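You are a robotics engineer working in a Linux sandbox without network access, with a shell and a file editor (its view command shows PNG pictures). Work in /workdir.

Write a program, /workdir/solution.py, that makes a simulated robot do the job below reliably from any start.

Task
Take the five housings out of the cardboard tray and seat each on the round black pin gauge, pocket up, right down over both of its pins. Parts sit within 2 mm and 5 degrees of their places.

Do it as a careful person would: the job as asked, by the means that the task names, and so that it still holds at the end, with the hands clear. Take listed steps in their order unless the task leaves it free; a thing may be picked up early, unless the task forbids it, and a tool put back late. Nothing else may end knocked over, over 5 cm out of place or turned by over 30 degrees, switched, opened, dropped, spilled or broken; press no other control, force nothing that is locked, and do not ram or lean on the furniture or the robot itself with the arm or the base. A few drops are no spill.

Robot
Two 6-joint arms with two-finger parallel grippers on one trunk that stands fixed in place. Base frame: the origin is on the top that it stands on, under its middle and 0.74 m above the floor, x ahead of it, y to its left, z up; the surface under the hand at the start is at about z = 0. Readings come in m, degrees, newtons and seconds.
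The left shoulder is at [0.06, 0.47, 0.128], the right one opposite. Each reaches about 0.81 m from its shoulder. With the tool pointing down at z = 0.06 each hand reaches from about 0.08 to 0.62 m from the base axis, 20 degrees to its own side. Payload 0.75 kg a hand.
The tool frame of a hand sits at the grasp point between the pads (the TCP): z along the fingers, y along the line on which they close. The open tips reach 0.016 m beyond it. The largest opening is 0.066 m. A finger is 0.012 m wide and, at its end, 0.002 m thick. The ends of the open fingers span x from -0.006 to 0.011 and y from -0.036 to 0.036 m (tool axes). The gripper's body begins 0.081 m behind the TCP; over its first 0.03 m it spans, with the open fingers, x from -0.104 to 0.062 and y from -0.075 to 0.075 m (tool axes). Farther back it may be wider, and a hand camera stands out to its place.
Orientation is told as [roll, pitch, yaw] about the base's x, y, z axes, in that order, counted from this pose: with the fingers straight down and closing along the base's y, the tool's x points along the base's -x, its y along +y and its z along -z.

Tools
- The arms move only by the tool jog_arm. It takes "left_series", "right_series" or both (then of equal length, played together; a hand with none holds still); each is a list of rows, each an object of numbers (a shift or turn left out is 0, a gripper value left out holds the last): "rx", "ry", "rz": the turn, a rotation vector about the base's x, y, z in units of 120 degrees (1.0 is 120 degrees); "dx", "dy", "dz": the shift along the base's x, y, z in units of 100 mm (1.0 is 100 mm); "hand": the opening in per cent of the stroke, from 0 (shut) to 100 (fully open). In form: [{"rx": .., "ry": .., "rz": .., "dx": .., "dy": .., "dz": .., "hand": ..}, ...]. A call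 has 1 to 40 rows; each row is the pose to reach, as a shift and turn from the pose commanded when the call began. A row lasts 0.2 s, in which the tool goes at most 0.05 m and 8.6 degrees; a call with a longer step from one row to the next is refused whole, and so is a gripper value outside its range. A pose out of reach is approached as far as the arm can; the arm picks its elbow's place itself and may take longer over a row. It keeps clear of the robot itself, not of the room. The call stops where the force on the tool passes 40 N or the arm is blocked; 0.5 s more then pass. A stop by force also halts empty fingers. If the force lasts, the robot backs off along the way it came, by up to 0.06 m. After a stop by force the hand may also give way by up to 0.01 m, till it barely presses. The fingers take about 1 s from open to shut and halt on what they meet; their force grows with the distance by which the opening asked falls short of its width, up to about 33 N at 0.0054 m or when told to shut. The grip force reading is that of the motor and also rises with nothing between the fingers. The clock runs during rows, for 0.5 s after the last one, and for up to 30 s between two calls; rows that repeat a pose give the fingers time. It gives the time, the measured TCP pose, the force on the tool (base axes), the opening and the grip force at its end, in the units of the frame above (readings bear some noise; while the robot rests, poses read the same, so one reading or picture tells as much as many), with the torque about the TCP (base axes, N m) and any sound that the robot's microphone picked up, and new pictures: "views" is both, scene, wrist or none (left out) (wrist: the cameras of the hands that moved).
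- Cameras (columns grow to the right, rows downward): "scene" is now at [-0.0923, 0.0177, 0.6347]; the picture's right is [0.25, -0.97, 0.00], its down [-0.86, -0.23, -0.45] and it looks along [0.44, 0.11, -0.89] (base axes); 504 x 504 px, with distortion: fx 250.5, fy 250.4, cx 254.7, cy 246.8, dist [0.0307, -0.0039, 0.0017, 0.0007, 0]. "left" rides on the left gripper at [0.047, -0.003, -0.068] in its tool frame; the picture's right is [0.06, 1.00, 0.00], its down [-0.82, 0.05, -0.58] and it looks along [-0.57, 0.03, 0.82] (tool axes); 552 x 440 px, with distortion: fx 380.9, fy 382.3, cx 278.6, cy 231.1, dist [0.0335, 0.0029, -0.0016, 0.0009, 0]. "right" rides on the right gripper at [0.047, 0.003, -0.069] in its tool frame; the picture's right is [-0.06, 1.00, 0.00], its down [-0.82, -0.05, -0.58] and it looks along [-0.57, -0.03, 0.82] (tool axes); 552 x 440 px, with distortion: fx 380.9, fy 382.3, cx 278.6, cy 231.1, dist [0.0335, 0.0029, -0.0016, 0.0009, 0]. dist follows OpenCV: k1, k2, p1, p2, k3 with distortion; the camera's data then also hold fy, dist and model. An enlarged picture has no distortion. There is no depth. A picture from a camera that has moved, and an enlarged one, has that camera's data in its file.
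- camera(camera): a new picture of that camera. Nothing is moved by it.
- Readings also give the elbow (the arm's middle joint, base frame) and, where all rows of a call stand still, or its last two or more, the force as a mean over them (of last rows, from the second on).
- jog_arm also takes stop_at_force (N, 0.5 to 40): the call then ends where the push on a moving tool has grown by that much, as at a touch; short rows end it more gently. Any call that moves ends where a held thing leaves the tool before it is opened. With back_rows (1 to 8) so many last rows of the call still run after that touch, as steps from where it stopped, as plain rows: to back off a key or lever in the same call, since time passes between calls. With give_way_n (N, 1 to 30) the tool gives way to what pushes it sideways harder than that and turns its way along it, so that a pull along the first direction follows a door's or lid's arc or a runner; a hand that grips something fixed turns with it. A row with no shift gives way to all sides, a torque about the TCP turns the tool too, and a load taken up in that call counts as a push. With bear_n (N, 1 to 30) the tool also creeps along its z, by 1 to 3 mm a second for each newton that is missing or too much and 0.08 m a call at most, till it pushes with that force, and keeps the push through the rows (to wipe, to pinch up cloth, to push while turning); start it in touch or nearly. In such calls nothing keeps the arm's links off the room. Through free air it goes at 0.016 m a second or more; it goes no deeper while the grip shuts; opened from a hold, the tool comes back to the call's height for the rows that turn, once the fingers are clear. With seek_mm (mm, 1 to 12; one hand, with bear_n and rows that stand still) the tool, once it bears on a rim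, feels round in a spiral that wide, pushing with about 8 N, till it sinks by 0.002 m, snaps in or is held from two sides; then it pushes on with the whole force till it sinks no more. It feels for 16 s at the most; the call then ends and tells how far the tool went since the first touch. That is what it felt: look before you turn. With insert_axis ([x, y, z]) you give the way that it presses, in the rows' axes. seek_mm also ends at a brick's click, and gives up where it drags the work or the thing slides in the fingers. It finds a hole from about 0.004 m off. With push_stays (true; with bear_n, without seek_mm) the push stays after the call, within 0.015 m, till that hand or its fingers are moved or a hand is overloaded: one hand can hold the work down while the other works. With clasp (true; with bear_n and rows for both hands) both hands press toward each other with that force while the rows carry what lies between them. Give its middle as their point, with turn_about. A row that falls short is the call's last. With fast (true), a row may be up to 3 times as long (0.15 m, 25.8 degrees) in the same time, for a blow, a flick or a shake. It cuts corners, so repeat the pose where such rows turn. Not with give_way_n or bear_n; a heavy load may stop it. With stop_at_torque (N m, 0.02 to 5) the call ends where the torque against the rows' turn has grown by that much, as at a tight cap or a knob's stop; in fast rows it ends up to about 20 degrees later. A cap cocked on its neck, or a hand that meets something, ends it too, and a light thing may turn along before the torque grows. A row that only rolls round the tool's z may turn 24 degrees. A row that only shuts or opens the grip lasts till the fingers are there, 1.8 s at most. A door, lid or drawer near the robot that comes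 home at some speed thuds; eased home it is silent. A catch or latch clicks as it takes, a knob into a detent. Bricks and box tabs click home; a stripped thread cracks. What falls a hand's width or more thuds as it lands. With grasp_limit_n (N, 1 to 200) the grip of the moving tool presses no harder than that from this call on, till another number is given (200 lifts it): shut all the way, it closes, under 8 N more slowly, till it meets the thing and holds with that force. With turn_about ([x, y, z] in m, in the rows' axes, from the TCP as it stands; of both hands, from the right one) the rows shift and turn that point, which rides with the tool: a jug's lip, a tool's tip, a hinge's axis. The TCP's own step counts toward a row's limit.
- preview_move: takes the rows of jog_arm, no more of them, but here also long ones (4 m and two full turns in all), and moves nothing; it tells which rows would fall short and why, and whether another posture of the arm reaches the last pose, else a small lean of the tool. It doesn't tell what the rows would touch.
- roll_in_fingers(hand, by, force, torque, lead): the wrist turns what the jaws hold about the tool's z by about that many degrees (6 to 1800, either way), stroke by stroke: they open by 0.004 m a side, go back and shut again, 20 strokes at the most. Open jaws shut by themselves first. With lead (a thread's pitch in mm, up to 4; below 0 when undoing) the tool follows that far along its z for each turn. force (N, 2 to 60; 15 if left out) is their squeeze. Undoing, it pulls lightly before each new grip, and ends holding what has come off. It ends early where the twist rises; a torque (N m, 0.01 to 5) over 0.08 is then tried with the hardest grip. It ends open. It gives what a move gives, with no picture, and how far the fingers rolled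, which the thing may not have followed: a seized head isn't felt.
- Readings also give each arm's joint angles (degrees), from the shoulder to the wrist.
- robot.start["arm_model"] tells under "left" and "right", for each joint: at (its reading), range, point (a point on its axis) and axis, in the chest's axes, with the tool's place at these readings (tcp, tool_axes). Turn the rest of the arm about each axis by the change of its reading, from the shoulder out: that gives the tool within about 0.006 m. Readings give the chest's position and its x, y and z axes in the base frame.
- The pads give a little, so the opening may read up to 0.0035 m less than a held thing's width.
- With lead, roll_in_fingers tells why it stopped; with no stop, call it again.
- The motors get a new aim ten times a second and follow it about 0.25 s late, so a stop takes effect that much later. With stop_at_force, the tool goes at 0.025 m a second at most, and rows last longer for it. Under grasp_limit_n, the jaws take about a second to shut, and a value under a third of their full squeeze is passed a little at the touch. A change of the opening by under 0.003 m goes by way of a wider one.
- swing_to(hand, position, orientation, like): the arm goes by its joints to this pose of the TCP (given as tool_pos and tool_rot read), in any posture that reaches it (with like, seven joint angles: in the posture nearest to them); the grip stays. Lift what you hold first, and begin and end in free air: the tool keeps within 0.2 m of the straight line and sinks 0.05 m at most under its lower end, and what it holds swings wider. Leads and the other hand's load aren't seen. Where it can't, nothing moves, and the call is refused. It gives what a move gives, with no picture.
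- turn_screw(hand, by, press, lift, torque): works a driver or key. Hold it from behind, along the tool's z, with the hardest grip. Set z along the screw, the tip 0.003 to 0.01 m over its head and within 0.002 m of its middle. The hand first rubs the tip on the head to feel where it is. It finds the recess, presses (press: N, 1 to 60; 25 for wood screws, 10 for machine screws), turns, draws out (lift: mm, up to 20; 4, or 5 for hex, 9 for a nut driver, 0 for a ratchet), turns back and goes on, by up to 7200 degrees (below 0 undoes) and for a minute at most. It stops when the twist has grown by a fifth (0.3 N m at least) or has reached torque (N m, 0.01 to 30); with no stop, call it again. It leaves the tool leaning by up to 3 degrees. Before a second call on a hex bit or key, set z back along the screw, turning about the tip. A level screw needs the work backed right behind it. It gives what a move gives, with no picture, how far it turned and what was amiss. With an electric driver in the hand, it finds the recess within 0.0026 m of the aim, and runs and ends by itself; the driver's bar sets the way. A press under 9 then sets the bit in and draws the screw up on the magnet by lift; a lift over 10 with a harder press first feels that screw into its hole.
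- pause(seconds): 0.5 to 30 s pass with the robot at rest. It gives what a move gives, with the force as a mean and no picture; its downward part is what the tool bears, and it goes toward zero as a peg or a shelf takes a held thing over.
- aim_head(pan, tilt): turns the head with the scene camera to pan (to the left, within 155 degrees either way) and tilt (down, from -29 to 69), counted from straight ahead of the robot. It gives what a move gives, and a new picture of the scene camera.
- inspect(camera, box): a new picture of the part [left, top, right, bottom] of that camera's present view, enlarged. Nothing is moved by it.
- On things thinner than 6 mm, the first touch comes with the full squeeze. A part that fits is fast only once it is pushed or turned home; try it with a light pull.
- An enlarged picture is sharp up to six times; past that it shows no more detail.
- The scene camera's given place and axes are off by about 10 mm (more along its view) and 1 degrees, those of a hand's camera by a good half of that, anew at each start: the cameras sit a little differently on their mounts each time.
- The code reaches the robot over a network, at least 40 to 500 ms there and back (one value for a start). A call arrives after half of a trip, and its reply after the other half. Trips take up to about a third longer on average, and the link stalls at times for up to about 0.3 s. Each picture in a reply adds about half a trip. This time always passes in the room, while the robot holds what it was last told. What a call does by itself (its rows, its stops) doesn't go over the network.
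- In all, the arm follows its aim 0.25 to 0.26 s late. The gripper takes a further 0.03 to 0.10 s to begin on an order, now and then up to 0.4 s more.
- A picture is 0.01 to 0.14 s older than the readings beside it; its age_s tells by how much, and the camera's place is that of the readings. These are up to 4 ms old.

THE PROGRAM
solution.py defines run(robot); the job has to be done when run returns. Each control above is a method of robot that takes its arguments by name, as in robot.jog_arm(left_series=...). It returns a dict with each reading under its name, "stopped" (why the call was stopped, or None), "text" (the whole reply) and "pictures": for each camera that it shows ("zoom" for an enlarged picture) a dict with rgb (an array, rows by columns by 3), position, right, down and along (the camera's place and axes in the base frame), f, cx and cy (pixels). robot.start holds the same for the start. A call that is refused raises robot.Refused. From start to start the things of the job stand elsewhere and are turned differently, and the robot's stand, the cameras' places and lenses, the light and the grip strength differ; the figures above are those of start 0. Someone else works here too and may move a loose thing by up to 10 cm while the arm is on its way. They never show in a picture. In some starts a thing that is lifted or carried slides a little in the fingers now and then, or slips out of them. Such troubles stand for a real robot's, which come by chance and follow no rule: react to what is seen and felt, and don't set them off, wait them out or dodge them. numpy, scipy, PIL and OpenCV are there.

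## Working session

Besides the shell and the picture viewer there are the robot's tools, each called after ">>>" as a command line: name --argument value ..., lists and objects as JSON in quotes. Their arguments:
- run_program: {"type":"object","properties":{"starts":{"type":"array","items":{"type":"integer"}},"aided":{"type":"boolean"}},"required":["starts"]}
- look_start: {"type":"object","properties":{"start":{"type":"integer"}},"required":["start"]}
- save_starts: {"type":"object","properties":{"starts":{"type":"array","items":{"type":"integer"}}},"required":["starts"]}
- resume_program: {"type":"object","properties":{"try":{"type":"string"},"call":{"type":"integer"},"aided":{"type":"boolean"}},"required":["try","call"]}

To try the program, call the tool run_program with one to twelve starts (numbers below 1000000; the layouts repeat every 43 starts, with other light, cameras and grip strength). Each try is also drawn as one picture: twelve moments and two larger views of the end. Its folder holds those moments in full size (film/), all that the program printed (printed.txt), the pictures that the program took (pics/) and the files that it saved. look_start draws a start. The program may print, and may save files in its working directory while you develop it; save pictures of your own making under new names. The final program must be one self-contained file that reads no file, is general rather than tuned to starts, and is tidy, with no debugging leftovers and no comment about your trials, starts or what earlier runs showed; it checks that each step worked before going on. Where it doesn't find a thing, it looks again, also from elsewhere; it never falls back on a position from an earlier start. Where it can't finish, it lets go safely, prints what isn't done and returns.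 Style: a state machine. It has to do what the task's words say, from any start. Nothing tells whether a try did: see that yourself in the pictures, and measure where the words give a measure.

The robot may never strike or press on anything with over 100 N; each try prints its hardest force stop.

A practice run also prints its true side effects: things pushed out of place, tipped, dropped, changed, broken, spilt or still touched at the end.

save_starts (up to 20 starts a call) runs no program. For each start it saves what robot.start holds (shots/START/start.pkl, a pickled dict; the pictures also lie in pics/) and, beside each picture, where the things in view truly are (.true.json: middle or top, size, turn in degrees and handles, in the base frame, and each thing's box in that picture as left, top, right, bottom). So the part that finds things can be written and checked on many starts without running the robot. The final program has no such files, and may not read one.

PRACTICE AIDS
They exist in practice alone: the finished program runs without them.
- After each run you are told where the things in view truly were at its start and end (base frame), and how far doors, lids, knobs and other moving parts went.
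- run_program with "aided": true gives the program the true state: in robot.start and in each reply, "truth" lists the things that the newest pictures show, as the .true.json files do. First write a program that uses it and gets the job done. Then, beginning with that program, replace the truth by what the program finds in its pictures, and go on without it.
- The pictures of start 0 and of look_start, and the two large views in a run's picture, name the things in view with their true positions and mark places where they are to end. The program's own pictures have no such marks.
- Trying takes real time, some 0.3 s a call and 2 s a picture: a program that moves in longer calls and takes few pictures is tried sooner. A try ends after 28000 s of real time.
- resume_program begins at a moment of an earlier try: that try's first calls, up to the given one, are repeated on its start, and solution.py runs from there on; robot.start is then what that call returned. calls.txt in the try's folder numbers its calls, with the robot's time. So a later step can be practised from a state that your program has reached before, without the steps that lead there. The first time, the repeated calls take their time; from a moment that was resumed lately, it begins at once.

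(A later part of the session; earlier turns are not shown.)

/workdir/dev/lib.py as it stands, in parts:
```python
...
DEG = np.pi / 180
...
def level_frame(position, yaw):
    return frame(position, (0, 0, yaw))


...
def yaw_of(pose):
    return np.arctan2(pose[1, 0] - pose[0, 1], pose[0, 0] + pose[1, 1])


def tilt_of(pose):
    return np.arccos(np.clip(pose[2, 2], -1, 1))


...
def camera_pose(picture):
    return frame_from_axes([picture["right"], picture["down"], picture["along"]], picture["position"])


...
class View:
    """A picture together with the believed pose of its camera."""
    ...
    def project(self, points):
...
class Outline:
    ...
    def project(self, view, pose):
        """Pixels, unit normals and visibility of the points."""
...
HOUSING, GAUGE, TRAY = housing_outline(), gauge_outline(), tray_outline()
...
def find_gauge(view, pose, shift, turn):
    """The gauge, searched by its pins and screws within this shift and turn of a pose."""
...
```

```bash
cd /workdir && cat build.sh && ls -R src dev | head -60 && cat src/a_geometry.py
```

```text
#!/bin/bash
# usage: build.sh [dev tail files...]
cd /workdir; cat src/*.py "$@" > solution.py; cat src/*.py > dev/lib.py
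dev:
common.py
f1.py
f2.py
fi.py
g1.pkl
g1.py
g2.py
grid.py
h1.pkl
h1.py
h2.pkl
h2.py
kin.py
lib.py
mont.py
p1.py
plot.py
stat.py
t1.py

src:
a_geometry.py
b_vision.py
"""Seat five housings on the pin gauge.

The head camera surveys the bench. A housing that the gauge's arm cannot take across its
diameter is first carried, pinched by its rim, to a free spot. Every grip and every seating
is guided by the hand camera, which measures the parts against models of their edges.
All lengths are in metres and all poses are 4 x 4 matrices.
"""
from dataclasses import dataclass

import cv2
import numpy as np
from scipy import ndimage
from scipy.spatial.transform import Rotation

COUNT = 5
DEG = np.pi / 180

# Housing. Origin: on the bore's axis at the underside; x points to the ear.
BODY_RADIUS, POCKET_RADIUS, STEP_RADIUS = 0.0253, 0.02345, 0.0212
HOUSING_HEIGHT, STEP_HEIGHT = 0.017, 0.0093
EAR_OFFSET, EAR_RADIUS = 0.0338, 0.0071
NOTCH = (208, 268)

# Gauge. Origin: the middle of the plate's top; x points to one of the stations.
PLATE_RADIUS, PLATE_HEIGHT = 0.1032, 0.012
STATION_RADIUS, SCREW_RADIUS = 0.06765, 0.0934
BORE_PIN_HEIGHT, EAR_PIN_HEIGHT = 0.0119, 0.009

# Tray. Origin: the middle of its underside; y runs along it.
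TRAY_OUTER, TRAY_INNER = np.array([0.103, 0.2295]), np.array([0.100, 0.2175])
TRAY_HEIGHT, TRAY_FLOOR = 0.052, 0.003

# Gripper. The grip frame has the tool's axes and lies midway between the fingertips.
TIP_IN_TOOL = np.array([0.0036, 0.0, 0.016])
STROKE = 0.066
POINTING_DOWN = np.diag([-1.0, 1.0, -1.0, 1.0])


# ---------------------------------------------------------------- poses

def frame(position=(0, 0, 0), turn=(0, 0, 0)):
    """The pose with this position and rotation vector."""
    pose = np.eye(4)
    pose[:3, :3] = cv2.Rodrigues(np.asarray(turn, float))[0]
    pose[:3, 3] = position
    return pose


def level_frame(position, yaw):
    return frame(position, (0, 0, yaw))


def frame_from_axes(axes, position):
    left, _, right = np.linalg.svd(np.asarray(axes, float).T)
    pose = frame(position)
    pose[:3, :3] = left @ right
    return pose


def inverse(pose):
    return np.linalg.inv(pose)


def place(pose, points):
    return np.asarray(points, float) @ pose[:3, :3].T + pose[:3, 3]


def turn_of(pose):
    return Rotation.from_matrix(pose[:3, :3]).as_rotvec()


def yaw_of(pose):
    return np.arctan2(pose[1, 0] - pose[0, 1], pose[0, 0] + pose[1, 1])


def tilt_of(pose):
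    return np.arccos(np.clip(pose[2, 2], -1, 1))


def difference(goal, pose):
    """Shift and rotation vector, in the outer axes, that take pose to goal."""
    return np.r_[goal[:3, 3] - pose[:3, 3], turn_of(goal @ inverse(pose))]


def moved(pose, shift=(0, 0, 0), turn=(0, 0, 0)):
    """The pose shifted, and turned about its own origin, in the outer axes."""
    result = frame(turn=turn) @ pose
    result[:3, 3] = pose[:3, 3] + shift
    return result


def raised(pose, height):
    return moved(pose, (0, 0, height))


def wrap(angle):
    return (angle + np.pi) % (2 * np.pi) - np.pi


def spacing(first, second):
    """Horizontal distance between two poses."""
    return np.linalg.norm(first[:2, 3] - second[:2, 3])


def station(number):
    """A seated housing's pose in the gauge's frame."""
    return level_frame((0, 0, 0), number * 2 * np.pi / COUNT) @ level_frame((STATION_RADIUS, 0, 0), np.pi)


def grid(*axes):
    return np.stack(np.meshgrid(*axes, indexing="ij"), -1).reshape(-1, len(axes))
```

```bash
cd /workdir && cat src/b_vision.py
```

```text
# ---------------------------------------------------------------- pictures

def sample(image, pixels):
    """Bilinear samples of an image; zero outside it."""
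    flat = np.clip(np.asarray(pixels, np.float32).reshape(-1, 2), -1e4, 1e4)
    count = len(flat)
    padded = np.pad(flat, ((0, -count % 1024), (0, 0))).reshape(-1, 1024, 2)
    values = cv2.remap(image, padded, None, cv2.INTER_LINEAR, borderMode=cv2.BORDER_CONSTANT)
    return values.reshape(-1, *image.shape[2:])[:count].reshape(*np.shape(pixels)[:-1], *image.shape[2:])


def direction_field(image, blur, faint=0.02):
    """Edge directions as doubled-angle vectors, near unit length on any distinct edge."""
    smooth = np.log(cv2.GaussianBlur(image.astype(np.float32), (0, 0), blur) + 15)
    slope = cv2.Sobel(smooth, cv2.CV_32F, 1, 0) / 8 + 1j * cv2.Sobel(smooth, cv2.CV_32F, 0, 1) / 8
    doubled = (slope ** 2).sum(2)
    doubled /= np.abs(doubled) + faint ** 2
    return np.dstack([doubled.real, doubled.imag]).astype(np.float32)


def camera_pose(picture):
    return frame_from_axes([picture["right"], picture["down"], picture["along"]], picture["position"])


def peaks(score, reach, least):
    """Indices of the local maxima of an array, best first."""
    found = np.argwhere((score == ndimage.maximum_filter(score, reach)) & (score > least))
    return found[np.argsort(-score[tuple(found.T)])]


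class View:
    """A picture together with the believed pose of its camera."""

    def __init__(self, picture, pose):
        self.rgb = picture["rgb"]
        self.pose = pose
        self.focal = np.array([picture["f"], picture.get("fy", picture["f"])], float)
        self.centre = np.array([picture["cx"], picture["cy"]], float)
        self.distortion = np.array(picture.get("dist", np.zeros(5)), float)
        self.size = np.array(self.rgb.shape[1::-1])
        self.smooth = cv2.GaussianBlur(self.rgb.astype(np.float32), (0, 0), 0.7)
        self.clear = np.zeros(self.rgb.shape[:2], np.float32)
        self.clear[3:-3, 3:-3] = 1
        self.fields = {}

    @property
    def eye(self):
        return self.pose[:3, 3]

    def project(self, points):
        local = (np.asarray(points, float) - self.eye) @ self.pose[:3, :3]
        x, y = np.moveaxis(np.clip(local[..., :2] / np.maximum(local[..., 2:], 1e-3), -2, 2), -1, 0)
        k1, k2, p1, p2, k3 = self.distortion
        r = x * x + y * y
        gain = 1 + r * (k1 + r * (k2 + r * k3))
        bent = [x * gain + 2 * p1 * x * y + p2 * (r + 2 * x * x), y * gain + p1 * (r + 2 * y * y) + 2 * p2 * x * y]
        return np.stack(bent, -1) * self.focal + self.centre

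    def pixels_per_metre(self, point):
        return self.focal[0] / max((point - self.eye) @ self.pose[:3, 2], 0.02)

    def sees(self, points):
        return sample(self.clear, self.project(points)) > 0.99

    def hide(self, points, margin=3):
        """Leave out the part of the picture that the hull of these points covers."""
        hull = cv2.convexHull(np.round(self.project(points)).astype(np.int32))
        cv2.fillConvexPoly(self.clear, hull, 0)
        cv2.polylines(self.clear, [hull], True, 0, 2 * margin)

    def field(self, blur):
        if blur not in self.fields:
            self.fields[blur] = direction_field(self.rgb, blur, 0.03 / np.sqrt(blur))
        return self.fields[blur]

    def plan(self, low, high, height, step):
        """The level plane at this height seen from above: places, colours and what is in view."""
        xs, ys = (np.arange(a, b, step) for a, b in zip(low, high))
        points = grid(xs, ys, [height]).reshape(len(xs), len(ys), 3)
        shrink = self.pixels_per_metre(points[len(xs) // 2, len(ys) // 2]) * step
        image = cv2.GaussianBlur(self.rgb.astype(np.float32), (0, 0), max(0.3, 0.4 * shrink))
        pixels = self.project(points)
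        return points, sample(image, pixels), sample(self.clear, pixels) > 0.99


# ---------------------------------------------------------------- edge models

class Outline:
    """Points on a thing's edges, with tangents, and the names of the parts they lie on.

    sense is +1 where the picture is darker to the tangent's right, -1 where it is brighter,
    and 0 where it may be either.
    """

    def __init__(self, pieces, facing=None):
        self.points = np.vstack([piece[1] for piece in pieces])
        self.tangents = np.vstack([piece[2] for piece in pieces])
        self.parts = np.concatenate([[piece[0]] * len(piece[1]) for piece in pieces])
        self.sense = np.concatenate([[piece[3]] * len(piece[1]) for piece in pieces])
        self.facing = facing

    def on(self, *parts):
        return np.isin(self.parts, parts)

    def project(self, view, pose):
        """Pixels, unit normals and visibility of the points."""
        pixels = view.project(place(pose, self.points))
        along = view.project(place(pose, self.points + 1e-4 * self.tangents)) - pixels
        along /= np.linalg.norm(along, axis=1, keepdims=True) + 1e-12
        shown = sample(view.clear, pixels) > 0.99
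        if self.facing:
            shown &= self.facing(self, place(inverse(pose), view.eye))
        return pixels, np.c_[-along[:, 1], along[:, 0]], shown

    def agreement(self, view, pose, blur=1.0):
        """How well the picture's edges run along each point (-1 to 1), and which points show."""
        pixels, normals, shown = self.project(view, pose)
        doubled = np.c_[normals[:, 0] ** 2 - normals[:, 1] ** 2, 2 * normals[:, 0] * normals[:, 1]]
        return (sample(view.field(blur), pixels) * doubled).sum(1), shown

    def quality(self, view, pose, parts=None, blur=1.0):
        values, shown = self.agreement(view, pose, blur)
        chosen = self.on(*parts) if parts else np.ones(len(shown), bool)
        return values[shown & chosen].sum() / max((shown & chosen).sum(), 0.3 * chosen.sum())

    def nearest_edges(self, view, pose, reach):
        """For each point, the best edge within reach along its normal."""
        pixels, normals, shown = self.project(view, pose)
        offsets = np.arange(-np.ceil(reach) - 1, np.ceil(reach) + 1.1, 0.5)
        profile = sample(view.smooth, pixels[:, None] + normals[:, None] * offsets[:, None])
        slope = (profile[:, :-2] - profile[:, 2:]) / (profile.mean((1, 2), keepdims=True) + 20)
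        strength = np.linalg.norm(slope, axis=2)
        peak = (strength[:, 1:-1] > strength[:, :-2]) & (strength[:, 1:-1] >= strength[:, 2:])
        peak &= slope[:, 1:-1].sum(2) * self.sense[:, None] >= 0
        merit = peak * np.sqrt(strength[:, 1:-1]) * np.exp(-(offsets[2:-2] / reach) ** 2)
        rows, best = np.arange(len(pixels)), merit.argmax(1)
        before, top, after = (strength[rows, best + k] for k in range(3))
        offset = offsets[best + 2] + 0.25 * np.clip((before - after) / np.minimum(before - 2 * top + after, -1e-9), -1, 1)
        weight = shown * peak[rows, best] * np.clip((top - 0.02) / 0.06, 0, 1)
        return pixels + normals * offset[:, None], normals, weight

    def fit(self, view, pose, reaches, slack, parts=None):
        """Refine a pose. slack: how far it may shift and turn, in its own axes."""
        start, change = pose, np.zeros(6)
        stiffness = 1 / np.asarray(slack, float)
        nudges = np.eye(6) * 1e-5

        def pixels(values):
            return view.project(place(start @ frame(values[:3], values[3:]), self.points))

        for reach in reaches:
            edges, normals, weight = self.nearest_edges(view, pose, reach)
            if parts:
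                weight = weight * self.on(*parts)
            here = pixels(change)
            slopes = np.stack([((pixels(change + nudge) - here) * normals).sum(1) for nudge in nudges], 1) * 1e5
            gaps, step = ((edges - here) * normals).sum(1), np.zeros(6)
            for scale in reach * np.array([0.6, 0.4, 0.25, 0.2, 0.2]):
                trust = weight / (1 + ((gaps - slopes @ step) / scale) ** 2) / max(1.0, reach / 2) ** 2
                normal = slopes.T @ (slopes * trust[:, None]) + np.diag(stiffness ** 2)
                step = np.linalg.solve(normal, slopes.T @ (gaps * trust) - stiffness ** 2 * change)
            change = change + step
            pose = start @ frame(change[:3], change[3:])
        return pose


def arc(part, centre, radius, count, gaps=(), sense=0):
    degrees = (np.arange(count) + 0.5) * 360 / count
    for low, high in gaps:
        degrees = degrees[(degrees - low) % 360 > high - low]
    cos, sin, zero = np.cos(degrees * DEG), np.sin(degrees * DEG), 0 * degrees
    return part, np.asarray(centre) + radius * np.c_[cos, sin, zero], np.c_[-sin, cos, zero], sense


def line(part, start, end, count, sense=0):
    start, end = np.array(start), np.array(end)
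    tangent = (end - start) / np.linalg.norm(end - start)
    return part, np.linspace(start, end, count), np.tile(tangent, (count, 1)), sense


def outward_facing(outline, eye):
    """Cosine between the line of sight and each point's level outward normal."""
    sight = eye - outline.points
    outward = np.cross(outline.tangents, (0, 0, 1))
    return (sight * outward).sum(1) / np.linalg.norm(sight, axis=1)


def housing_facing(outline, eye):
    points, sight = outline.points, eye - outline.points

    def radius_at(height):
        crossing = points + sight * ((height - points[:, 2]) / sight[:, 2])[:, None]
        return np.hypot(crossing[:, 0], crossing[:, 1])

    shown = ~outline.on("step", "floor", "boss") | (radius_at(HOUSING_HEIGHT) < POCKET_RADIUS - 0.0008)
    return shown & ~(outline.on("floor") & (radius_at(0.0082) < 0.0085))


def gauge_facing(outline, eye):
    facing = outward_facing(outline, eye)
    return np.select([outline.on("shoulder"), outline.on("foot"), outline.on("edge")],
                     [facing > 0.1, facing > 0.1, facing < -0.05], True)


def tray_facing(outline, eye):
    return ~outline.on("foot") | (outward_facing(outline, eye) > 0.1)


def housing_outline():
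    top, ear = (0, 0, HOUSING_HEIGHT), (EAR_OFFSET, 0, HOUSING_HEIGHT + 0.0001)
    return Outline([
        arc("rim", top, BODY_RADIUS, 110, [NOTCH, (-16, 16)]),
        arc("pocket", top, POCKET_RADIUS, 100, [NOTCH]),
        arc("step", (0, 0, STEP_HEIGHT), STEP_RADIUS, 50, [(128, 152), (222, 246)]),
        arc("floor", (0, 0, 0.00278), 0.01257, 40),
        arc("boss", (0, 0, 0.00822), 0.00778, 36),
        arc("boss", (0, 0, 0.00822), 0.00517, 36),
        arc("ear", ear, EAR_RADIUS, 40, [(130, 230)]),
        arc("ear", ear, 0.00431, 30),
    ], housing_facing)


def gauge_marks():
    """Middles of the bright spots: bore pin tops, ear pin tops and screw heads."""
    rings = [(STATION_RADIUS, BORE_PIN_HEIGHT, 0), (STATION_RADIUS - EAR_OFFSET, EAR_PIN_HEIGHT, 0), (SCREW_RADIUS, 0.001, 0.5)]
    return np.array([[place(level_frame((0, 0, 0), (k + phase) * 2 * np.pi / COUNT), (radius, 0, height))
                      for k in range(COUNT)] for radius, height, phase in rings])


def gauge_outline():
    pieces = [arc("edge", (0, 0, -0.0005), PLATE_RADIUS - 0.0003, 120), arc("foot", (0, 0, -PLATE_HEIGHT), PLATE_RADIUS, 120)]
    for bore_pin, ear_pin, screw in zip(*GAUGE_MARKS):
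        pieces += [arc("pin", bore_pin, 0.0029, 16, sense=1), arc("pin", ear_pin, 0.0023, 14, sense=1),
                   arc("screw", screw, 0.00405, 28, sense=1)]
    return Outline(pieces, gauge_facing)


def tray_outline():
    corners = TRAY_OUTER * [(1, -1), (1, 1), (-1, 1), (-1, -1)]
    pieces = []
    for start, end in zip(corners, np.roll(corners, -1, 0)):
        start, end = start + 0.04 * (end - start), end + 0.04 * (start - end)
        count = int(np.linalg.norm(end - start) / 0.008)
        pieces += [line("rim", (*start, TRAY_HEIGHT), (*end, TRAY_HEIGHT), count), line("foot", (*start, 0), (*end, 0), count)]
    return Outline(pieces, tray_facing)


def finger_outline(opening):
    """The fingers' silhouette as the hand camera sees it, in the grip frame."""
    inner = opening / 2 - 0.00013
    top, top_way = np.array([0.005, inner + 0.00135, 0]), np.array([0.199, 0.434, -1])
    low, low_way = np.array([-0.00494, inner, 0]), np.array([-0.358, 0.097, -1])
    sides = [(top + 0.024 * top_way, top + 0.003 * top_way, 16), ((0.003, inner, 0), (-0.003, inner, 0), 10),
             (low + 0.003 * low_way, low + 0.04 * low_way, 18)]
    return Outline([line("finger", np.multiply(start, (1, side, 1)), np.multiply(end, (1, side, 1)), count, -side)
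                    for side in (-1, 1) for start, end, count in sides])


def finger_corners(opening, side, length=0.06):
    """Corners of one finger's wedge in the grip frame."""
    inner = opening / 2
    tip = grid([-0.005, 0.005], [inner, inner + 0.002], [0])
    root = grid([-0.005 - 0.36 * length, 0.005 + 0.22 * length], [inner + 0.09 * length, inner + 0.002 + 0.42 * length], [-length])
    return np.vstack([tip, root]) * (1, side, 1)


GAUGE_MARKS = gauge_marks()
HOUSING, GAUGE, TRAY = housing_outline(), gauge_outline(), tray_outline()
ROUND_PARTS = ("rim", "pocket", "step", "floor", "boss")
BODY_HULL = np.vstack([arc("", (0, 0, z), BODY_RADIUS, 24)[1] for z in (0, HOUSING_HEIGHT)])
EAR_HULL = np.vstack([arc("", (x, 0, z), EAR_RADIUS, 12)[1] for z in (0, HOUSING_HEIGHT) for x in (0.024, EAR_OFFSET)])

# How far a fit may move a thing: shifts, then turns, in the thing's own axes.
FREE = (0.02, 0.02, 0.02, 0.1, 0.1, 0.1)
LYING_FLAT = (0.02, 0.02, 0.0005, 0.003, 0.003, 0.1)


def hide_housing(view, pose):
    view.hide(place(pose, BODY_HULL))
    view.hide(place(pose, EAR_HULL))


# ---------------------------------------------------------------- finding things

def find_fingers(view, grip, opening):
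    """The grip frame's pose, searched near where it is expected, and the fit's quality."""
    outline = finger_outline(opening)
    _, normals, _ = outline.project(view, grip)
    across = 3 * normals * outline.sense[:, None]
    brightness = np.log(view.smooth.max(2) + 10)
    shift = np.zeros(3)
    for span, step in ((0.021, 0.0015), (0.0015, 0.0005)):
        steps = np.arange(-span, span + step / 2, step)
        shifts = shift + grid(steps, steps, steps)
        pixels = view.project(place(grip, outline.points + shifts[:, None]))
        contrast = sample(brightness, pixels - across) - sample(brightness, pixels + across)
        shift = shifts[np.clip(contrast, -0.5, 0.5).mean(1).argmax()]
    pose = outline.fit(view, grip @ frame(shift), (4, 3, 2, 2), (0.01, 0.01, 0.01, 0.004, 0.004, 0.004))
    return pose, outline.quality(view, pose)


def ring_scores(field, radii):
    """At each pixel, how well circles of these radii about it follow the picture's edges."""
    half = int(max(radii)) + 3
    down, right = np.mgrid[-half:half + 1, -half:half + 1]
    weight = sum(np.exp(-((np.hypot(down, right) - radius) / 0.8) ** 2) for radius in radii)
    doubled = np.exp(2j * np.arctan2(down, right)) * weight / weight.sum()
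    return sum(cv2.filter2D(field[..., k], -1, kernel.astype(np.float32), borderType=cv2.BORDER_CONSTANT)
               for k, kernel in enumerate((doubled.real, doubled.imag)))


def find_rims(view, low, high, floor, scales, step, least):
    """Level poses, best first, at which a housing's rim may lie."""
    points, image, seen = view.plan(low, high, floor + HOUSING_HEIGHT, step)
    field = direction_field(image, 0.8, 0.03) * ndimage.binary_erosion(seen, iterations=2)[..., None]
    scores = np.stack([ring_scores(field, np.array([BODY_RADIUS, POCKET_RADIUS]) * scale / step) for scale in scales])
    reach = int(0.006 / step) | 1
    return [frame(view.eye + (points[row, column] - view.eye) / scales[k] - (0, 0, HOUSING_HEIGHT))
            for k, row, column in peaks(scores, (3, reach, reach), least)]


@dataclass
class Sighting:
    pose: np.ndarray
    quality: float


def measure_housing(view, pose, slack=FREE, reach=0.0015):
    """Fit a housing whose pose is about known."""
    first = max(2.0, reach * view.pixels_per_metre(pose[:3, 3]))
    pose = HOUSING.fit(view, pose, np.geomspace(first, 1.5, 5), slack)
    return Sighting(pose, min(HOUSING.quality(view, pose), HOUSING.quality(view, pose, ["ear"]) + 0.25))


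def identify_housing(view, pose, slack):
    """Fit a housing at a rim's place, with the way that its ear points still unknown."""
    first = max(2.0, 0.0018 * view.pixels_per_metre(pose[:3, 3]))
    pose = HOUSING.fit(view, pose, np.geomspace(first, 2, 4), slack, ROUND_PARTS)
    turned = [pose @ level_frame((0, 0, 0), yaw) for yaw in np.arange(0, 360, 3) * DEG]
    scores = np.array([HOUSING.quality(view, option, ["ear"]) for option in turned])
    best = scores.argmax()
    other = np.where(np.abs(wrap((np.arange(len(scores)) - best) * 3 * DEG)) > 20 * DEG, scores, -1).argmax()
    return max((measure_housing(view, turned[k], slack) for k in (best, other)), key=lambda seen: seen.quality)


def find_housings(view, low, high, floor, scales, slack, tries=14):
    """The housings in a region of the picture, best first."""
    found = []
    for rim in find_rims(view, low, high, floor, scales, 0.001, 0.2)[:tries]:
        if not any(seen.quality > 0.65 and spacing(seen.pose, rim) < 0.035 for seen in found):
            found.append(identify_housing(view, rim, slack))
    return distinct(found)


def distinct(sightings, least=0.45):
    kept = []
    for seen in sorted(sightings, key=lambda seen: -seen.quality):
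        if seen.quality > least and all(spacing(seen.pose, other.pose) > 0.035 for other in kept):
            kept.append(seen)
    return kept


def find_discs(view, low, high):
    """Places, best first, of dark discs of the gauge's size."""
    step = 0.003
    points, image, seen = view.plan(low, high, PLATE_HEIGHT, step)
    field = direction_field(image, 1.0, 0.04) * seen[..., None]
    rings = np.max([ring_scores(field, [PLATE_RADIUS * scale / step]) for scale in (0.95, 0.975, 1, 1.025, 1.05)], 0)
    brightness = np.log(image.mean(2) + 10)
    dark = cv2.blur(brightness, (45, 45)) < np.median(brightness[seen])
    return [points[row, column] for row, column in peaks(rings * dark, 31, 0.3)]


def spot_image(view, point):
    """Small spots that are brighter than their surroundings, as the pin tops and screws are."""
    size = int(0.012 * view.pixels_per_metre(point)) | 1
    brightness = np.log(view.smooth.min(2) + 15)
    kernel = cv2.getStructuringElement(cv2.MORPH_ELLIPSE, (size, size))
    return np.clip(cv2.morphologyEx(brightness, cv2.MORPH_TOPHAT, kernel) - 0.15, 0, 0.4) * view.clear


def find_gauge(view, pose, shift, turn):
    """The gauge, searched by its pins and screws within this shift and turn of a pose."""
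    marks = GAUGE_MARKS.reshape(-1, 3)
    spots = spot_image(view, pose[:3, 3])
    scale = view.pixels_per_metre(pose[:3, 3])
    sight = pose[:3, 3] - view.eye
    sight /= np.linalg.norm(sight)
    step = 0.003
    blurred = np.sqrt(cv2.GaussianBlur(spots, (0, 0), 0.8 * step * scale))
    steps = np.arange(-shift, shift + step / 2, step)
    shifts = grid(steps, steps, [0])
    depth = np.linalg.norm(pose[:3, 3] - view.eye)
    options = []
    for yaw, stretch in grid(np.arange(-turn, turn + DEG, 2 * DEG), np.arange(-0.12, 0.121, 0.03)):
        turned = moved(pose, sight * depth * stretch, (0, 0, yaw))
        scores = sample(blurred, view.project(place(turned, marks) + shifts[:, None])).sum(1)
        options.append((scores.max(), moved(turned, shifts[scores.argmax()])))
    options.sort(key=lambda option: -option[0])
    return max((measure_gauge(view, option, 0.004) for _, option in options[:4]), key=lambda seen: seen.quality)


def measure_gauge(view, pose, reach=0.002, slack=FREE):
    """Fit the gauge whose pose is about known."""
    first = max(2.0, reach * view.pixels_per_metre(pose[:3, 3]))
    pose = GAUGE.fit(view, pose, np.geomspace(first, 1.5, 7), slack)
    return Sighting(pose, GAUGE.quality(view, pose, ["pin", "screw"]))


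def find_tray(view, low, high):
    """The tray, found by its brown inside."""
    points, image, seen = view.plan(low, high, TRAY_HEIGHT, 0.003)
    warmth = np.log(image[..., 0] + 10) - np.log(image[..., 2] + 10)
    warmth = cv2.GaussianBlur(warmth, (0, 0), 1.0) * seen
    usual, warmest = np.percentile(warmth[seen], [60, 98.5])
    labels, count = ndimage.label(ndimage.binary_opening(warmth > usual + 0.6 * (warmest - usual)))
    if not count:
        return None
    inside = points[labels == np.bincount(labels[labels > 0]).argmax()][:, :2]
    centre, sides, degrees = cv2.minAreaRect(inside.astype(np.float32))
    rough = level_frame((*centre, 0), (degrees + 90 * (sides[0] > sides[1])) * DEG)
    options = [rough @ frame((x, y, 0)) for x, y in grid(np.arange(-0.012, 0.013, 0.004), np.arange(-0.036, 0.037, 0.004))]
    options.sort(key=lambda option: -TRAY.quality(view, option))
    fits = [TRAY.fit(view, option, (3, 2, 2, 1.5), LYING_FLAT) for option in options[:3]]
    return max((Sighting(pose, TRAY.quality(view, pose)) for pose in fits), key=lambda seen: seen.quality)
```

```bash
cd /workdir && cat dev/kin.py dev/grid.py dev/t1.py dev/common.py; ls runs
```

```text
import numpy as np
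from scipy.spatial.transform import Rotation as Ro
def M(R,t): m=np.eye(4); m[:3,:3]=R; m[:3,3]=t; return m
def Rt(rpy): return Ro.from_euler('xyz',rpy,degrees=True).as_matrix()@np.diag([-1.,1,-1])
class Kin:
    def __init__(s,start,h):
        m=start['arm_model'][h]; k=[0,1,3,4,5,6]; C=np.array(start['chest axes']).T; c=np.array(start['chest position'])
        s.at=np.radians(m['at'])[k]; s.p=np.array(m['point'])[k]@C.T+c; s.a=np.array(m['axis'])[k]@C.T; s.a/=np.linalg.norm(s.a,axis=1)[:,None]
        s.T=M(Ro.from_matrix(C@np.array(m['tool_axes']).T).as_matrix(),C@m['tcp']+c)
    def fk(s,q):
        T=np.eye(4); A=[];P=[]
        for a,p,d in zip(s.a,s.p,q-s.at):
            A.append(T[:3,:3]@a);P.append(T[:3,:3]@p+T[:3,3]); R=Ro.from_rotvec(a*d).as_matrix(); T=T@M(R,p-R@p)
        T=T@s.T; A=np.array(A)
        return T,np.vstack([np.cross(A,T[:3,3]-np.array(P)).T,A.T])
    def ik(s,T,q):
        q=q.copy()
        for i in range(20):
            F,J=s.fk(q); e=np.r_[T[:3,3]-F[:3,3],Ro.from_matrix(T[:3,:3]@F[:3,:3].T).as_rotvec()]
            q+=np.linalg.solve(J,e)
            if abs(e).max()<1e-7: break
        return q
import sys,cv2,numpy as np
def grid(ims,cols,h=None,out='view/a.png'):
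    h=h or ims[0].shape[0]
    ims=[cv2.resize(x,(int(round(x.shape[1]*h/x.shape[0])),h),interpolation=cv2.INTER_AREA) for x in ims]
    ims=[x if x.ndim==3 else cv2.cvtColor(x,cv2.COLOR_GRAY2BGR) for x in ims]
    w=max(x.shape[1] for x in ims)
    ims=[np.pad(x,((0,0),(0,w-x.shape[1]),(0,0))) for x in ims]
    while len(ims)%cols: ims.append(np.zeros_like(ims[0]))
    cv2.imwrite(out,np.vstack([np.hstack(ims[i:i+cols]) for i in range(0,len(ims),cols)]))
if __name__=='__main__':
    grid([cv2.imread(f) for f in sys.argv[3:]],int(sys.argv[1]),int(sys.argv[2]))
import sys,pickle,json,time; sys.path.insert(0,'dev')
from lib import *
lo,hi=(-0.05,-0.65),(0.75,0.7)
for i in range(43):
    s=pickle.load(open(f'shots/{i}/start.pkl','rb')); T=json.load(open(f'shots/{i}/pics/000_scene.true.json'))['things']
    p=s['pictures']['scene']; v=View(p,camera_pose(p)); t0=time.time()
    d=find_discs(v,lo,hi); tr=find_tray(v,lo,hi); tt=[x for x in T if 'tray' in x['name']][0]
    rims=find_rims(v,lo,hi,0.003,[0.95,1,1.05],0.002,0.15)
    e=tr.pose[:2,3]-tt['centre'][:2]
    rank=[]
    for x in T:
        if 'hous' in x['name']:
            c=np.array(x['centre'][:2])-0.0078*np.array([np.cos(x['yaw']*DEG),np.sin(x['yaw']*DEG)])+e
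            r=[k for k,m in enumerate(rims) if np.linalg.norm(m[:2,3]-c)<0.015]; rank.append(r[0] if r else -1)
    fq=[]
    for h in('left','right'):
        p=s['pictures'][h]; w=View(p,camera_pose(p)); g=frame(s[h+'_tool_pos'],Rotation.from_euler('xyz',s[h+'_tool_rot'],degrees=True).as_rotvec())@POINTING_DOWN@frame(TIP_IN_TOOL)
        f,q=find_fingers(w,g,s[h+'_gripper_width']); fq.append(round(float(q),2))
    print(i,[x[:2].round(2).tolist() for x in d],(e*1000).round(),round((yaw_of(tr.pose)/DEG-tt['yaw']+90)%180-90,1),round(tr.quality,2),sorted(rank),len(rims),fq,round(time.time()-t0,1))
import numpy as np, cv2, pickle
from scipy.spatial.transform import Rotation as Ro
from scipy.optimize import least_squares
class Cam:
    def __init__(s,p):
        s.rgb=p['rgb']; s.pos=np.array(p['position'],float)
        R=np.array([p['right'],p['down'],p['along']],float).T
        u,_,vt=np.linalg.svd(R); s.R=u@vt
        s.K=np.array([[p['f'],0,p['cx']],[0,p.get('fy',p['f']),p['cy']],[0,0,1.]])
        s.dist=np.array(p.get('dist',np.zeros(5)),float)
        s.gray=cv2.cvtColor(s.rgb,cv2.COLOR_RGB2GRAY).astype(np.float32)
    def proj(s,P):
        P=np.asarray(P,float); x=P[...,0]/P[...,2]; y=P[...,1]/P[...,2]
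        k1,k2,p1,p2,k3=s.dist; r=x*x+y*y; g=1+r*(k1+r*(k2+r*k3))
        xd=x*g+2*p1*x*y+p2*(r+2*x*x); yd=y*g+p1*(r+2*y*y)+2*p2*x*y
        return np.stack([s.K[0,0]*xd+s.K[0,2],s.K[1,1]*yd+s.K[1,2]],-1)
    def w2c(s,P): return (np.asarray(P)-s.pos)@s.R
    def ray(s,uv):
        n=cv2.undistortPoints(np.asarray(uv,float).reshape(-1,1,2),s.K,s.dist).reshape(-1,2)
        return np.c_[n,np.ones(len(n))]
    def onz(s,uv,z):
        d=s.ray(uv)@s.R.T
        return s.pos+d*((z-s.pos[2])/d[:,2])[:,None]
002_start1
005_start0
006_start0
007_start0
008_start0
```

View /workdir/start0/pics/000_scene.png

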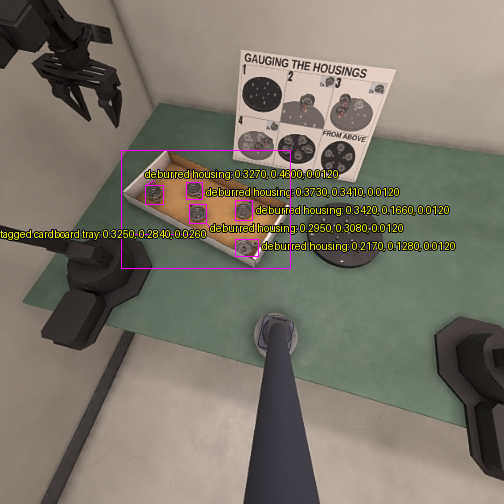

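```bash
cd /workdir && ls runs/005_start0/pics runs/006_start0/pics runs/007_start0/pics | head -150; cat shots/0/pics/000_scene.true.json | head -60; python3 -c "
import pickle
s=pickle.load(open('shots/0/start.pkl','rb'))
print(s.keys()); print(s['arm_model']); print({k:v for k,v in s['pictures']['left'].items() if k!='rgb'})"
```

```text
runs/005_start0/pics:
000_left.json
000_left.png
000_right.json
000_right.png
000_scene.json
000_scene.png
001_zoom.json
001_zoom.png
002_zoom.json
002_zoom.png
003_zoom.json
003_zoom.png
004_zoom.json
004_zoom.png
005_zoom.json
005_zoom.png

runs/006_start0/pics:
000_left.json
000_left.png
000_right.json
000_right.png
000_scene.json
000_scene.png
003_right.json
003_right.png
007_right.json
007_right.png
011_right.json
011_right.png
014_right.json
014_right.png
018_right.json
018_right.png
022_right.json
022_right.png
025_right.json
025_right.png
030_left.json
030_left.png
031_zoom.json
031_zoom.png
035_left.json
035_left.png
036_zoom.json
036_zoom.png
040_left.json
040_left.png
041_zoom.json
041_zoom.png
045_left.json
045_left.png
046_zoom.json
046_zoom.png
049_left.json
049_left.png
051_zoom.json
051_zoom.png
052_left.json
052_left.png
053_left.json
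053_left.png
054_left.json
054_left.png
056_left.json
056_left.png

runs/007_start0/pics:
000_left.json
000_left.png
000_right.json
000_right.png
000_scene.json
000_scene.png
002_left.json
002_left.png
003_zoom.json
003_zoom.png
007_left.json
007_left.png
008_zoom.json
008_zoom.png
012_left.json
012_left.png
014_zoom.json
014_zoom.png
017_left.json
017_left.png
019_zoom.json
019_zoom.png
023_left.json
023_left.png
024_zoom.json
024_zoom.png
028_left.json
028_left.png
029_zoom.json
029_zoom.png
033_right.json
033_right.png
034_zoom.json
034_zoom.png
035_zoom.json
035_zoom.png
036_zoom.json
036_zoom.png
037_zoom.json
037_zoom.png
039_right.json
039_right.png
041_right.json
041_right.png
042_right.json
042_right.png
043_right.json
043_right.png
044_right.json
044_right.png
046_right.json
046_right.png
047_right.json
047_right.png
048_right.json
048_right.png
049_right.json
049_right.png
051_right.json
051_right.png
052_right.json
052_right.png
053_right.json
053_right.png
054_right.json
054_right.png
056_right.json
056_right.png
057_right.json
057_right.png
058_right.json
058_right.png
059_right.json
059_right.png
061_right.json
061_right.png
062_right.json
062_right.png
063_right.json
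063_right.png
064_right.json
{"time_s": 0.0, "things": [{"name": "deburred housing", "centre": [0.327, 0.46, 0.012], "size": [0.066, 0.051, 0.017], "yaw": -140.0, "tilt": 0, "foot_top_z": [0.003, 0.02], "box": [145, 185, 163, 204]}, {"name": "deburred housing", "centre": [0.373, 0.341, 0.012], "size": [0.066, 0.051, 0.017], "yaw": -130.0, "tilt": 0, "foot_top_z": [0.003, 0.02], "box": [186, 182, 202, 199]}, {"name": "deburred housing", "centre": [0.295, 0.308, 0.012], "size": [0.066, 0.051, 0.017], "yaw": 55.0, "tilt": 0, "foot_top_z": [0.003, 0.02], "box": [189, 204, 206, 223]}, {"name": "deburred housing", "centre": [0.342, 0.166, 0.012], "size": [0.066, 0.051, 0.017], "yaw": -20.0, "tilt": 0, "foot_top_z": [0.003, 0.02], "box": [235, 200, 252, 220]}, {"name": "deburred housing", "centre": [0.217, 0.128, 0.012], "size": [0.066, 0.051, 0.017], "yaw": -60.0, "tilt": 0, "foot_top_z": [0.003, 0.02], "box": [235, 239, 258, 256]}, {"name": "tagged cardboard tray", "centre": [0.325, 0.284, 0.026], "size": [0.206, 0.459, 0.052], "yaw": -15.0, "tilt": 0, "foot_top_z": [0.0, 0.052], "box": [121, 150, 290, 268]}]}dict_keys(['stopped', 'text', 't', 'left_tool_pos', 'left_tool_rot', 'left_contact_force', 'left_torque', 'left_gripper_width', 'left_finger_force', 'left_joint angles', 'left_elbow', 'right_tool_pos', 'right_tool_rot', 'right_contact_force', 'right_torque', 'right_gripper_width', 'right_finger_force', 'right_joint angles', 'right_elbow', 'chest position', 'chest axes', 'head pan, tilt', 'pictures', 'arm_model'])
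{'left': {'at': [-2.02, -17.19, 0.0, 98.08, -0.1, 99.52, -1.97], 'range': [[-175.0, 175.0], [-104.0, 70.0], [0.0, 0.0], [2.0, 178.0], [-175.0, 175.0], [-105.0, 126.0], [-175.0, 175.0]], 'point': [[0.06, 0.47, -0.048], [0.06, 0.47, 0.0], [0.06, 0.47, 0.0], [0.0282, 0.4689, 0.3042], [0.2256, 0.4758, 0.3359], [0.3243, 0.4793, 0.3517], [0.3235, 0.4795, 0.247]], 'axis': [[0.0, 0.0, -1.0], [-0.0353, 0.9994, 0.0], [0.0, 0.0, 0.0], [-0.0353, 0.9994, 0.0], [-0.9868, -0.0349, -0.1583], [-0.0356, 0.9994, 0.0017], [0.0072, -0.0014, 1.0]], 'slides': [False, False, False, False, False, False, False], 'tcp': [0.3229, 0.4796, 0.152], 'tool_axes': [[-1.0, -0.0019, 0.0064], [-0.0019, 1.0, 0.0014], [-0.0064, 0.0014, -1.0]]}, 'right': {'at': [0.0, -3.87, 0.0, 99.04, -0.15, 85.46, -0.15], 'range': [[-175.0, 175.0], [-104.0, 70.0], [0.0, 0.0], [2.0, 178.0], [-175.0, 175.0], [-105.0, 126.0], [-175.0, 175.0]], 'point': [[0.06, -0.47, -0.048], [0.06, -0.47, 0.0], [0.06, -0.47, 0.0], [0.0992, -0.47, 0.3034], [0.2983, -0.47, 0.2854], [0.3979, -0.47, 0.2764], [0.3968, -0.4703, 0.1716]], 'axis': [[0.0, 0.0, 1.0], [0.0, 1.0, 0.0], [0.0, 0.0, 0.0], [0.0, 1.0, 0.0], [0.9959, 0.0, -0.09], [-0.0002, 1.0, -0.0026], [-0.0109, -0.0026, -0.9999]], 'slides': [False, False, False, False, False, False, False], 'tcp': [0.3958, -0.4705, 0.0766], 'tool_axes': [[-0.9999, -0.002, 0.0101], [-0.002, 1.0, -0.0026], [-0.0101, -0.0026, -0.9999]]}}
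{'position': array([0.2757, 0.476 , 0.3485]), 'right': array([-0.0619,  0.9981,  0.0016]), 'down': array([0.8204, 0.05  , 0.5696]), 'along': array([ 0.5684,  0.0367, -0.8219]), 'f': 380.9, 'cx': 278.6, 'cy': 231.1, 'fy': 382.3, 'dist': array([ 0.0335,  0.0029, -0.0016,  0.0009,  0.    ]), 'model': 'radial', 'age_s': 0.048}
```

```bash
cd /workdir && cat > dev/draw.py <<'EOF'
import numpy as np, cv2
def draw(view, items, scale=2):
    im=cv2.resize(view.rgb[...,::-1].copy(),None,fx=scale,fy=scale,interpolation=cv2.INTER_CUBIC)
    hidden=cv2.resize((view.clear<0.5).astype(np.uint8),None,fx=scale,fy=scale,interpolation=cv2.INTER_NEAREST)>0
    im[hidden]=(im[hidden]*0.75+np.array([60,0,0])*0.5).astype(np.uint8)
    for outline,pose,col in items:
        px,n,sh=outline.project(view,pose)
        for p in px[sh]:
            q=(p+0.5)*scale-0.5
            cv2.circle(im,(int(round(q[0]*16)),int(round(q[1]*16))),12,col,-1,cv2.LINE_AA,4)
    return im
EOF
cat > dev/t2.py <<'EOF'
import sys,pickle,json,time; sys.path.insert(0,'dev')
from lib import *
from draw import draw
from grid import grid as mont
ims=[]
for run in ('006','007'):
    L=pickle.load(open(f'runs/{run}_start0/log.pkl','rb'))
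    print([t for t,r in L][:60])
    for tag,r in L:
        if tag=='g':
            p=r['pictures']['right']; v=View(p,camera_pose(p)); t0=time.time()
            s=find_gauge(v,level_frame((0.30,-0.17,0.012),0),0.04,36*DEG)
            print(tag,s.pose[:3,3].round(4),round(yaw_of(s.pose)/DEG%72,1),round(tilt_of(s.pose)/DEG,1),round(s.quality,2),round(time.time()-t0,1))
            ims.append(draw(v,[(GAUGE,s.pose,(0,255,0))],1))
mont(ims[:9],3)
EOF
bash build.sh; python3 dev/t2.py
```

```text
['start', 'gs', 'g', 'gs', 'g', 'gs', 'g', 'gs', 'g', 'gs', 'g', 'gs', 'g', 'gs', 'g', 'hs', 'h', 'hz', 'hs', 'h', 'hz', 'hs', 'h', 'hz', 'hs', 'h', 'hz', 'hs', 'h', 'hz', 'f', 'f', 'f', 'f']
g [ 0.3439 -0.1305  0.0147] 71.6 1.8 0.87 0.9
g [ 0.342  -0.1289  0.0139] 71.9 1.6 0.86 1.0
g [ 0.3299 -0.1259  0.0123] 71.8 1.5 0.82 0.9
g [ 0.3227 -0.1365  0.012 ] 71.7 1.2 0.9 0.9
g [ 0.3421 -0.1418  0.014 ] 71.7 1.5 0.88 0.9
g [ 0.3406 -0.1279  0.0144] 0.1 1.6 0.52 0.9
g [ 0.341  -0.1283  0.0119] 71.9 1.5 0.73 1.1
['start', 'h', 'hz', 'h', 'hz', 'h', 'hz', 'h', 'hz', 'h', 'hz', 'h', 'hz', 'g', 'gz', 'gz', 'gz', 'gz', 's0', ('dx', 0.02), ('dx', 0.02), ('dx', 0.02), ('dx', 0.02), ('dx', 0.02), ('dx', 0.02), ('dx', 0.02), ('dx', 0.02), ('dx', -0.02), ('dx', -0.02), ('dx', -0.02), ('dx', -0.02), ('dx', -0.02), ('dx', -0.02), ('dx', -0.02), ('dx', -0.02), ('dy', 0.02), ('dy', 0.02), ('dy', 0.02), ('dy', 0.02), ('dy', 0.02), ('dy', 0.02), ('dy', 0.02), ('dy', 0.02), ('dy', -0.02), ('dy', -0.02), ('dy', -0.02), ('dy', -0.02), ('dy', -0.02), ('dy', -0.02), ('dy', -0.02), ('dy', -0.02), ('dz', -0.02), ('dz', -0.02), ('dz', -0.02), ('dz', -0.02), ('dz', -0.02), ('dz', -0.02), ('dz', -0.02), ('dz', -0.02), ('dz', -0.02)]
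g [ 0.34   -0.1273  0.0151] 0.1 1.4 0.46 0.9
```

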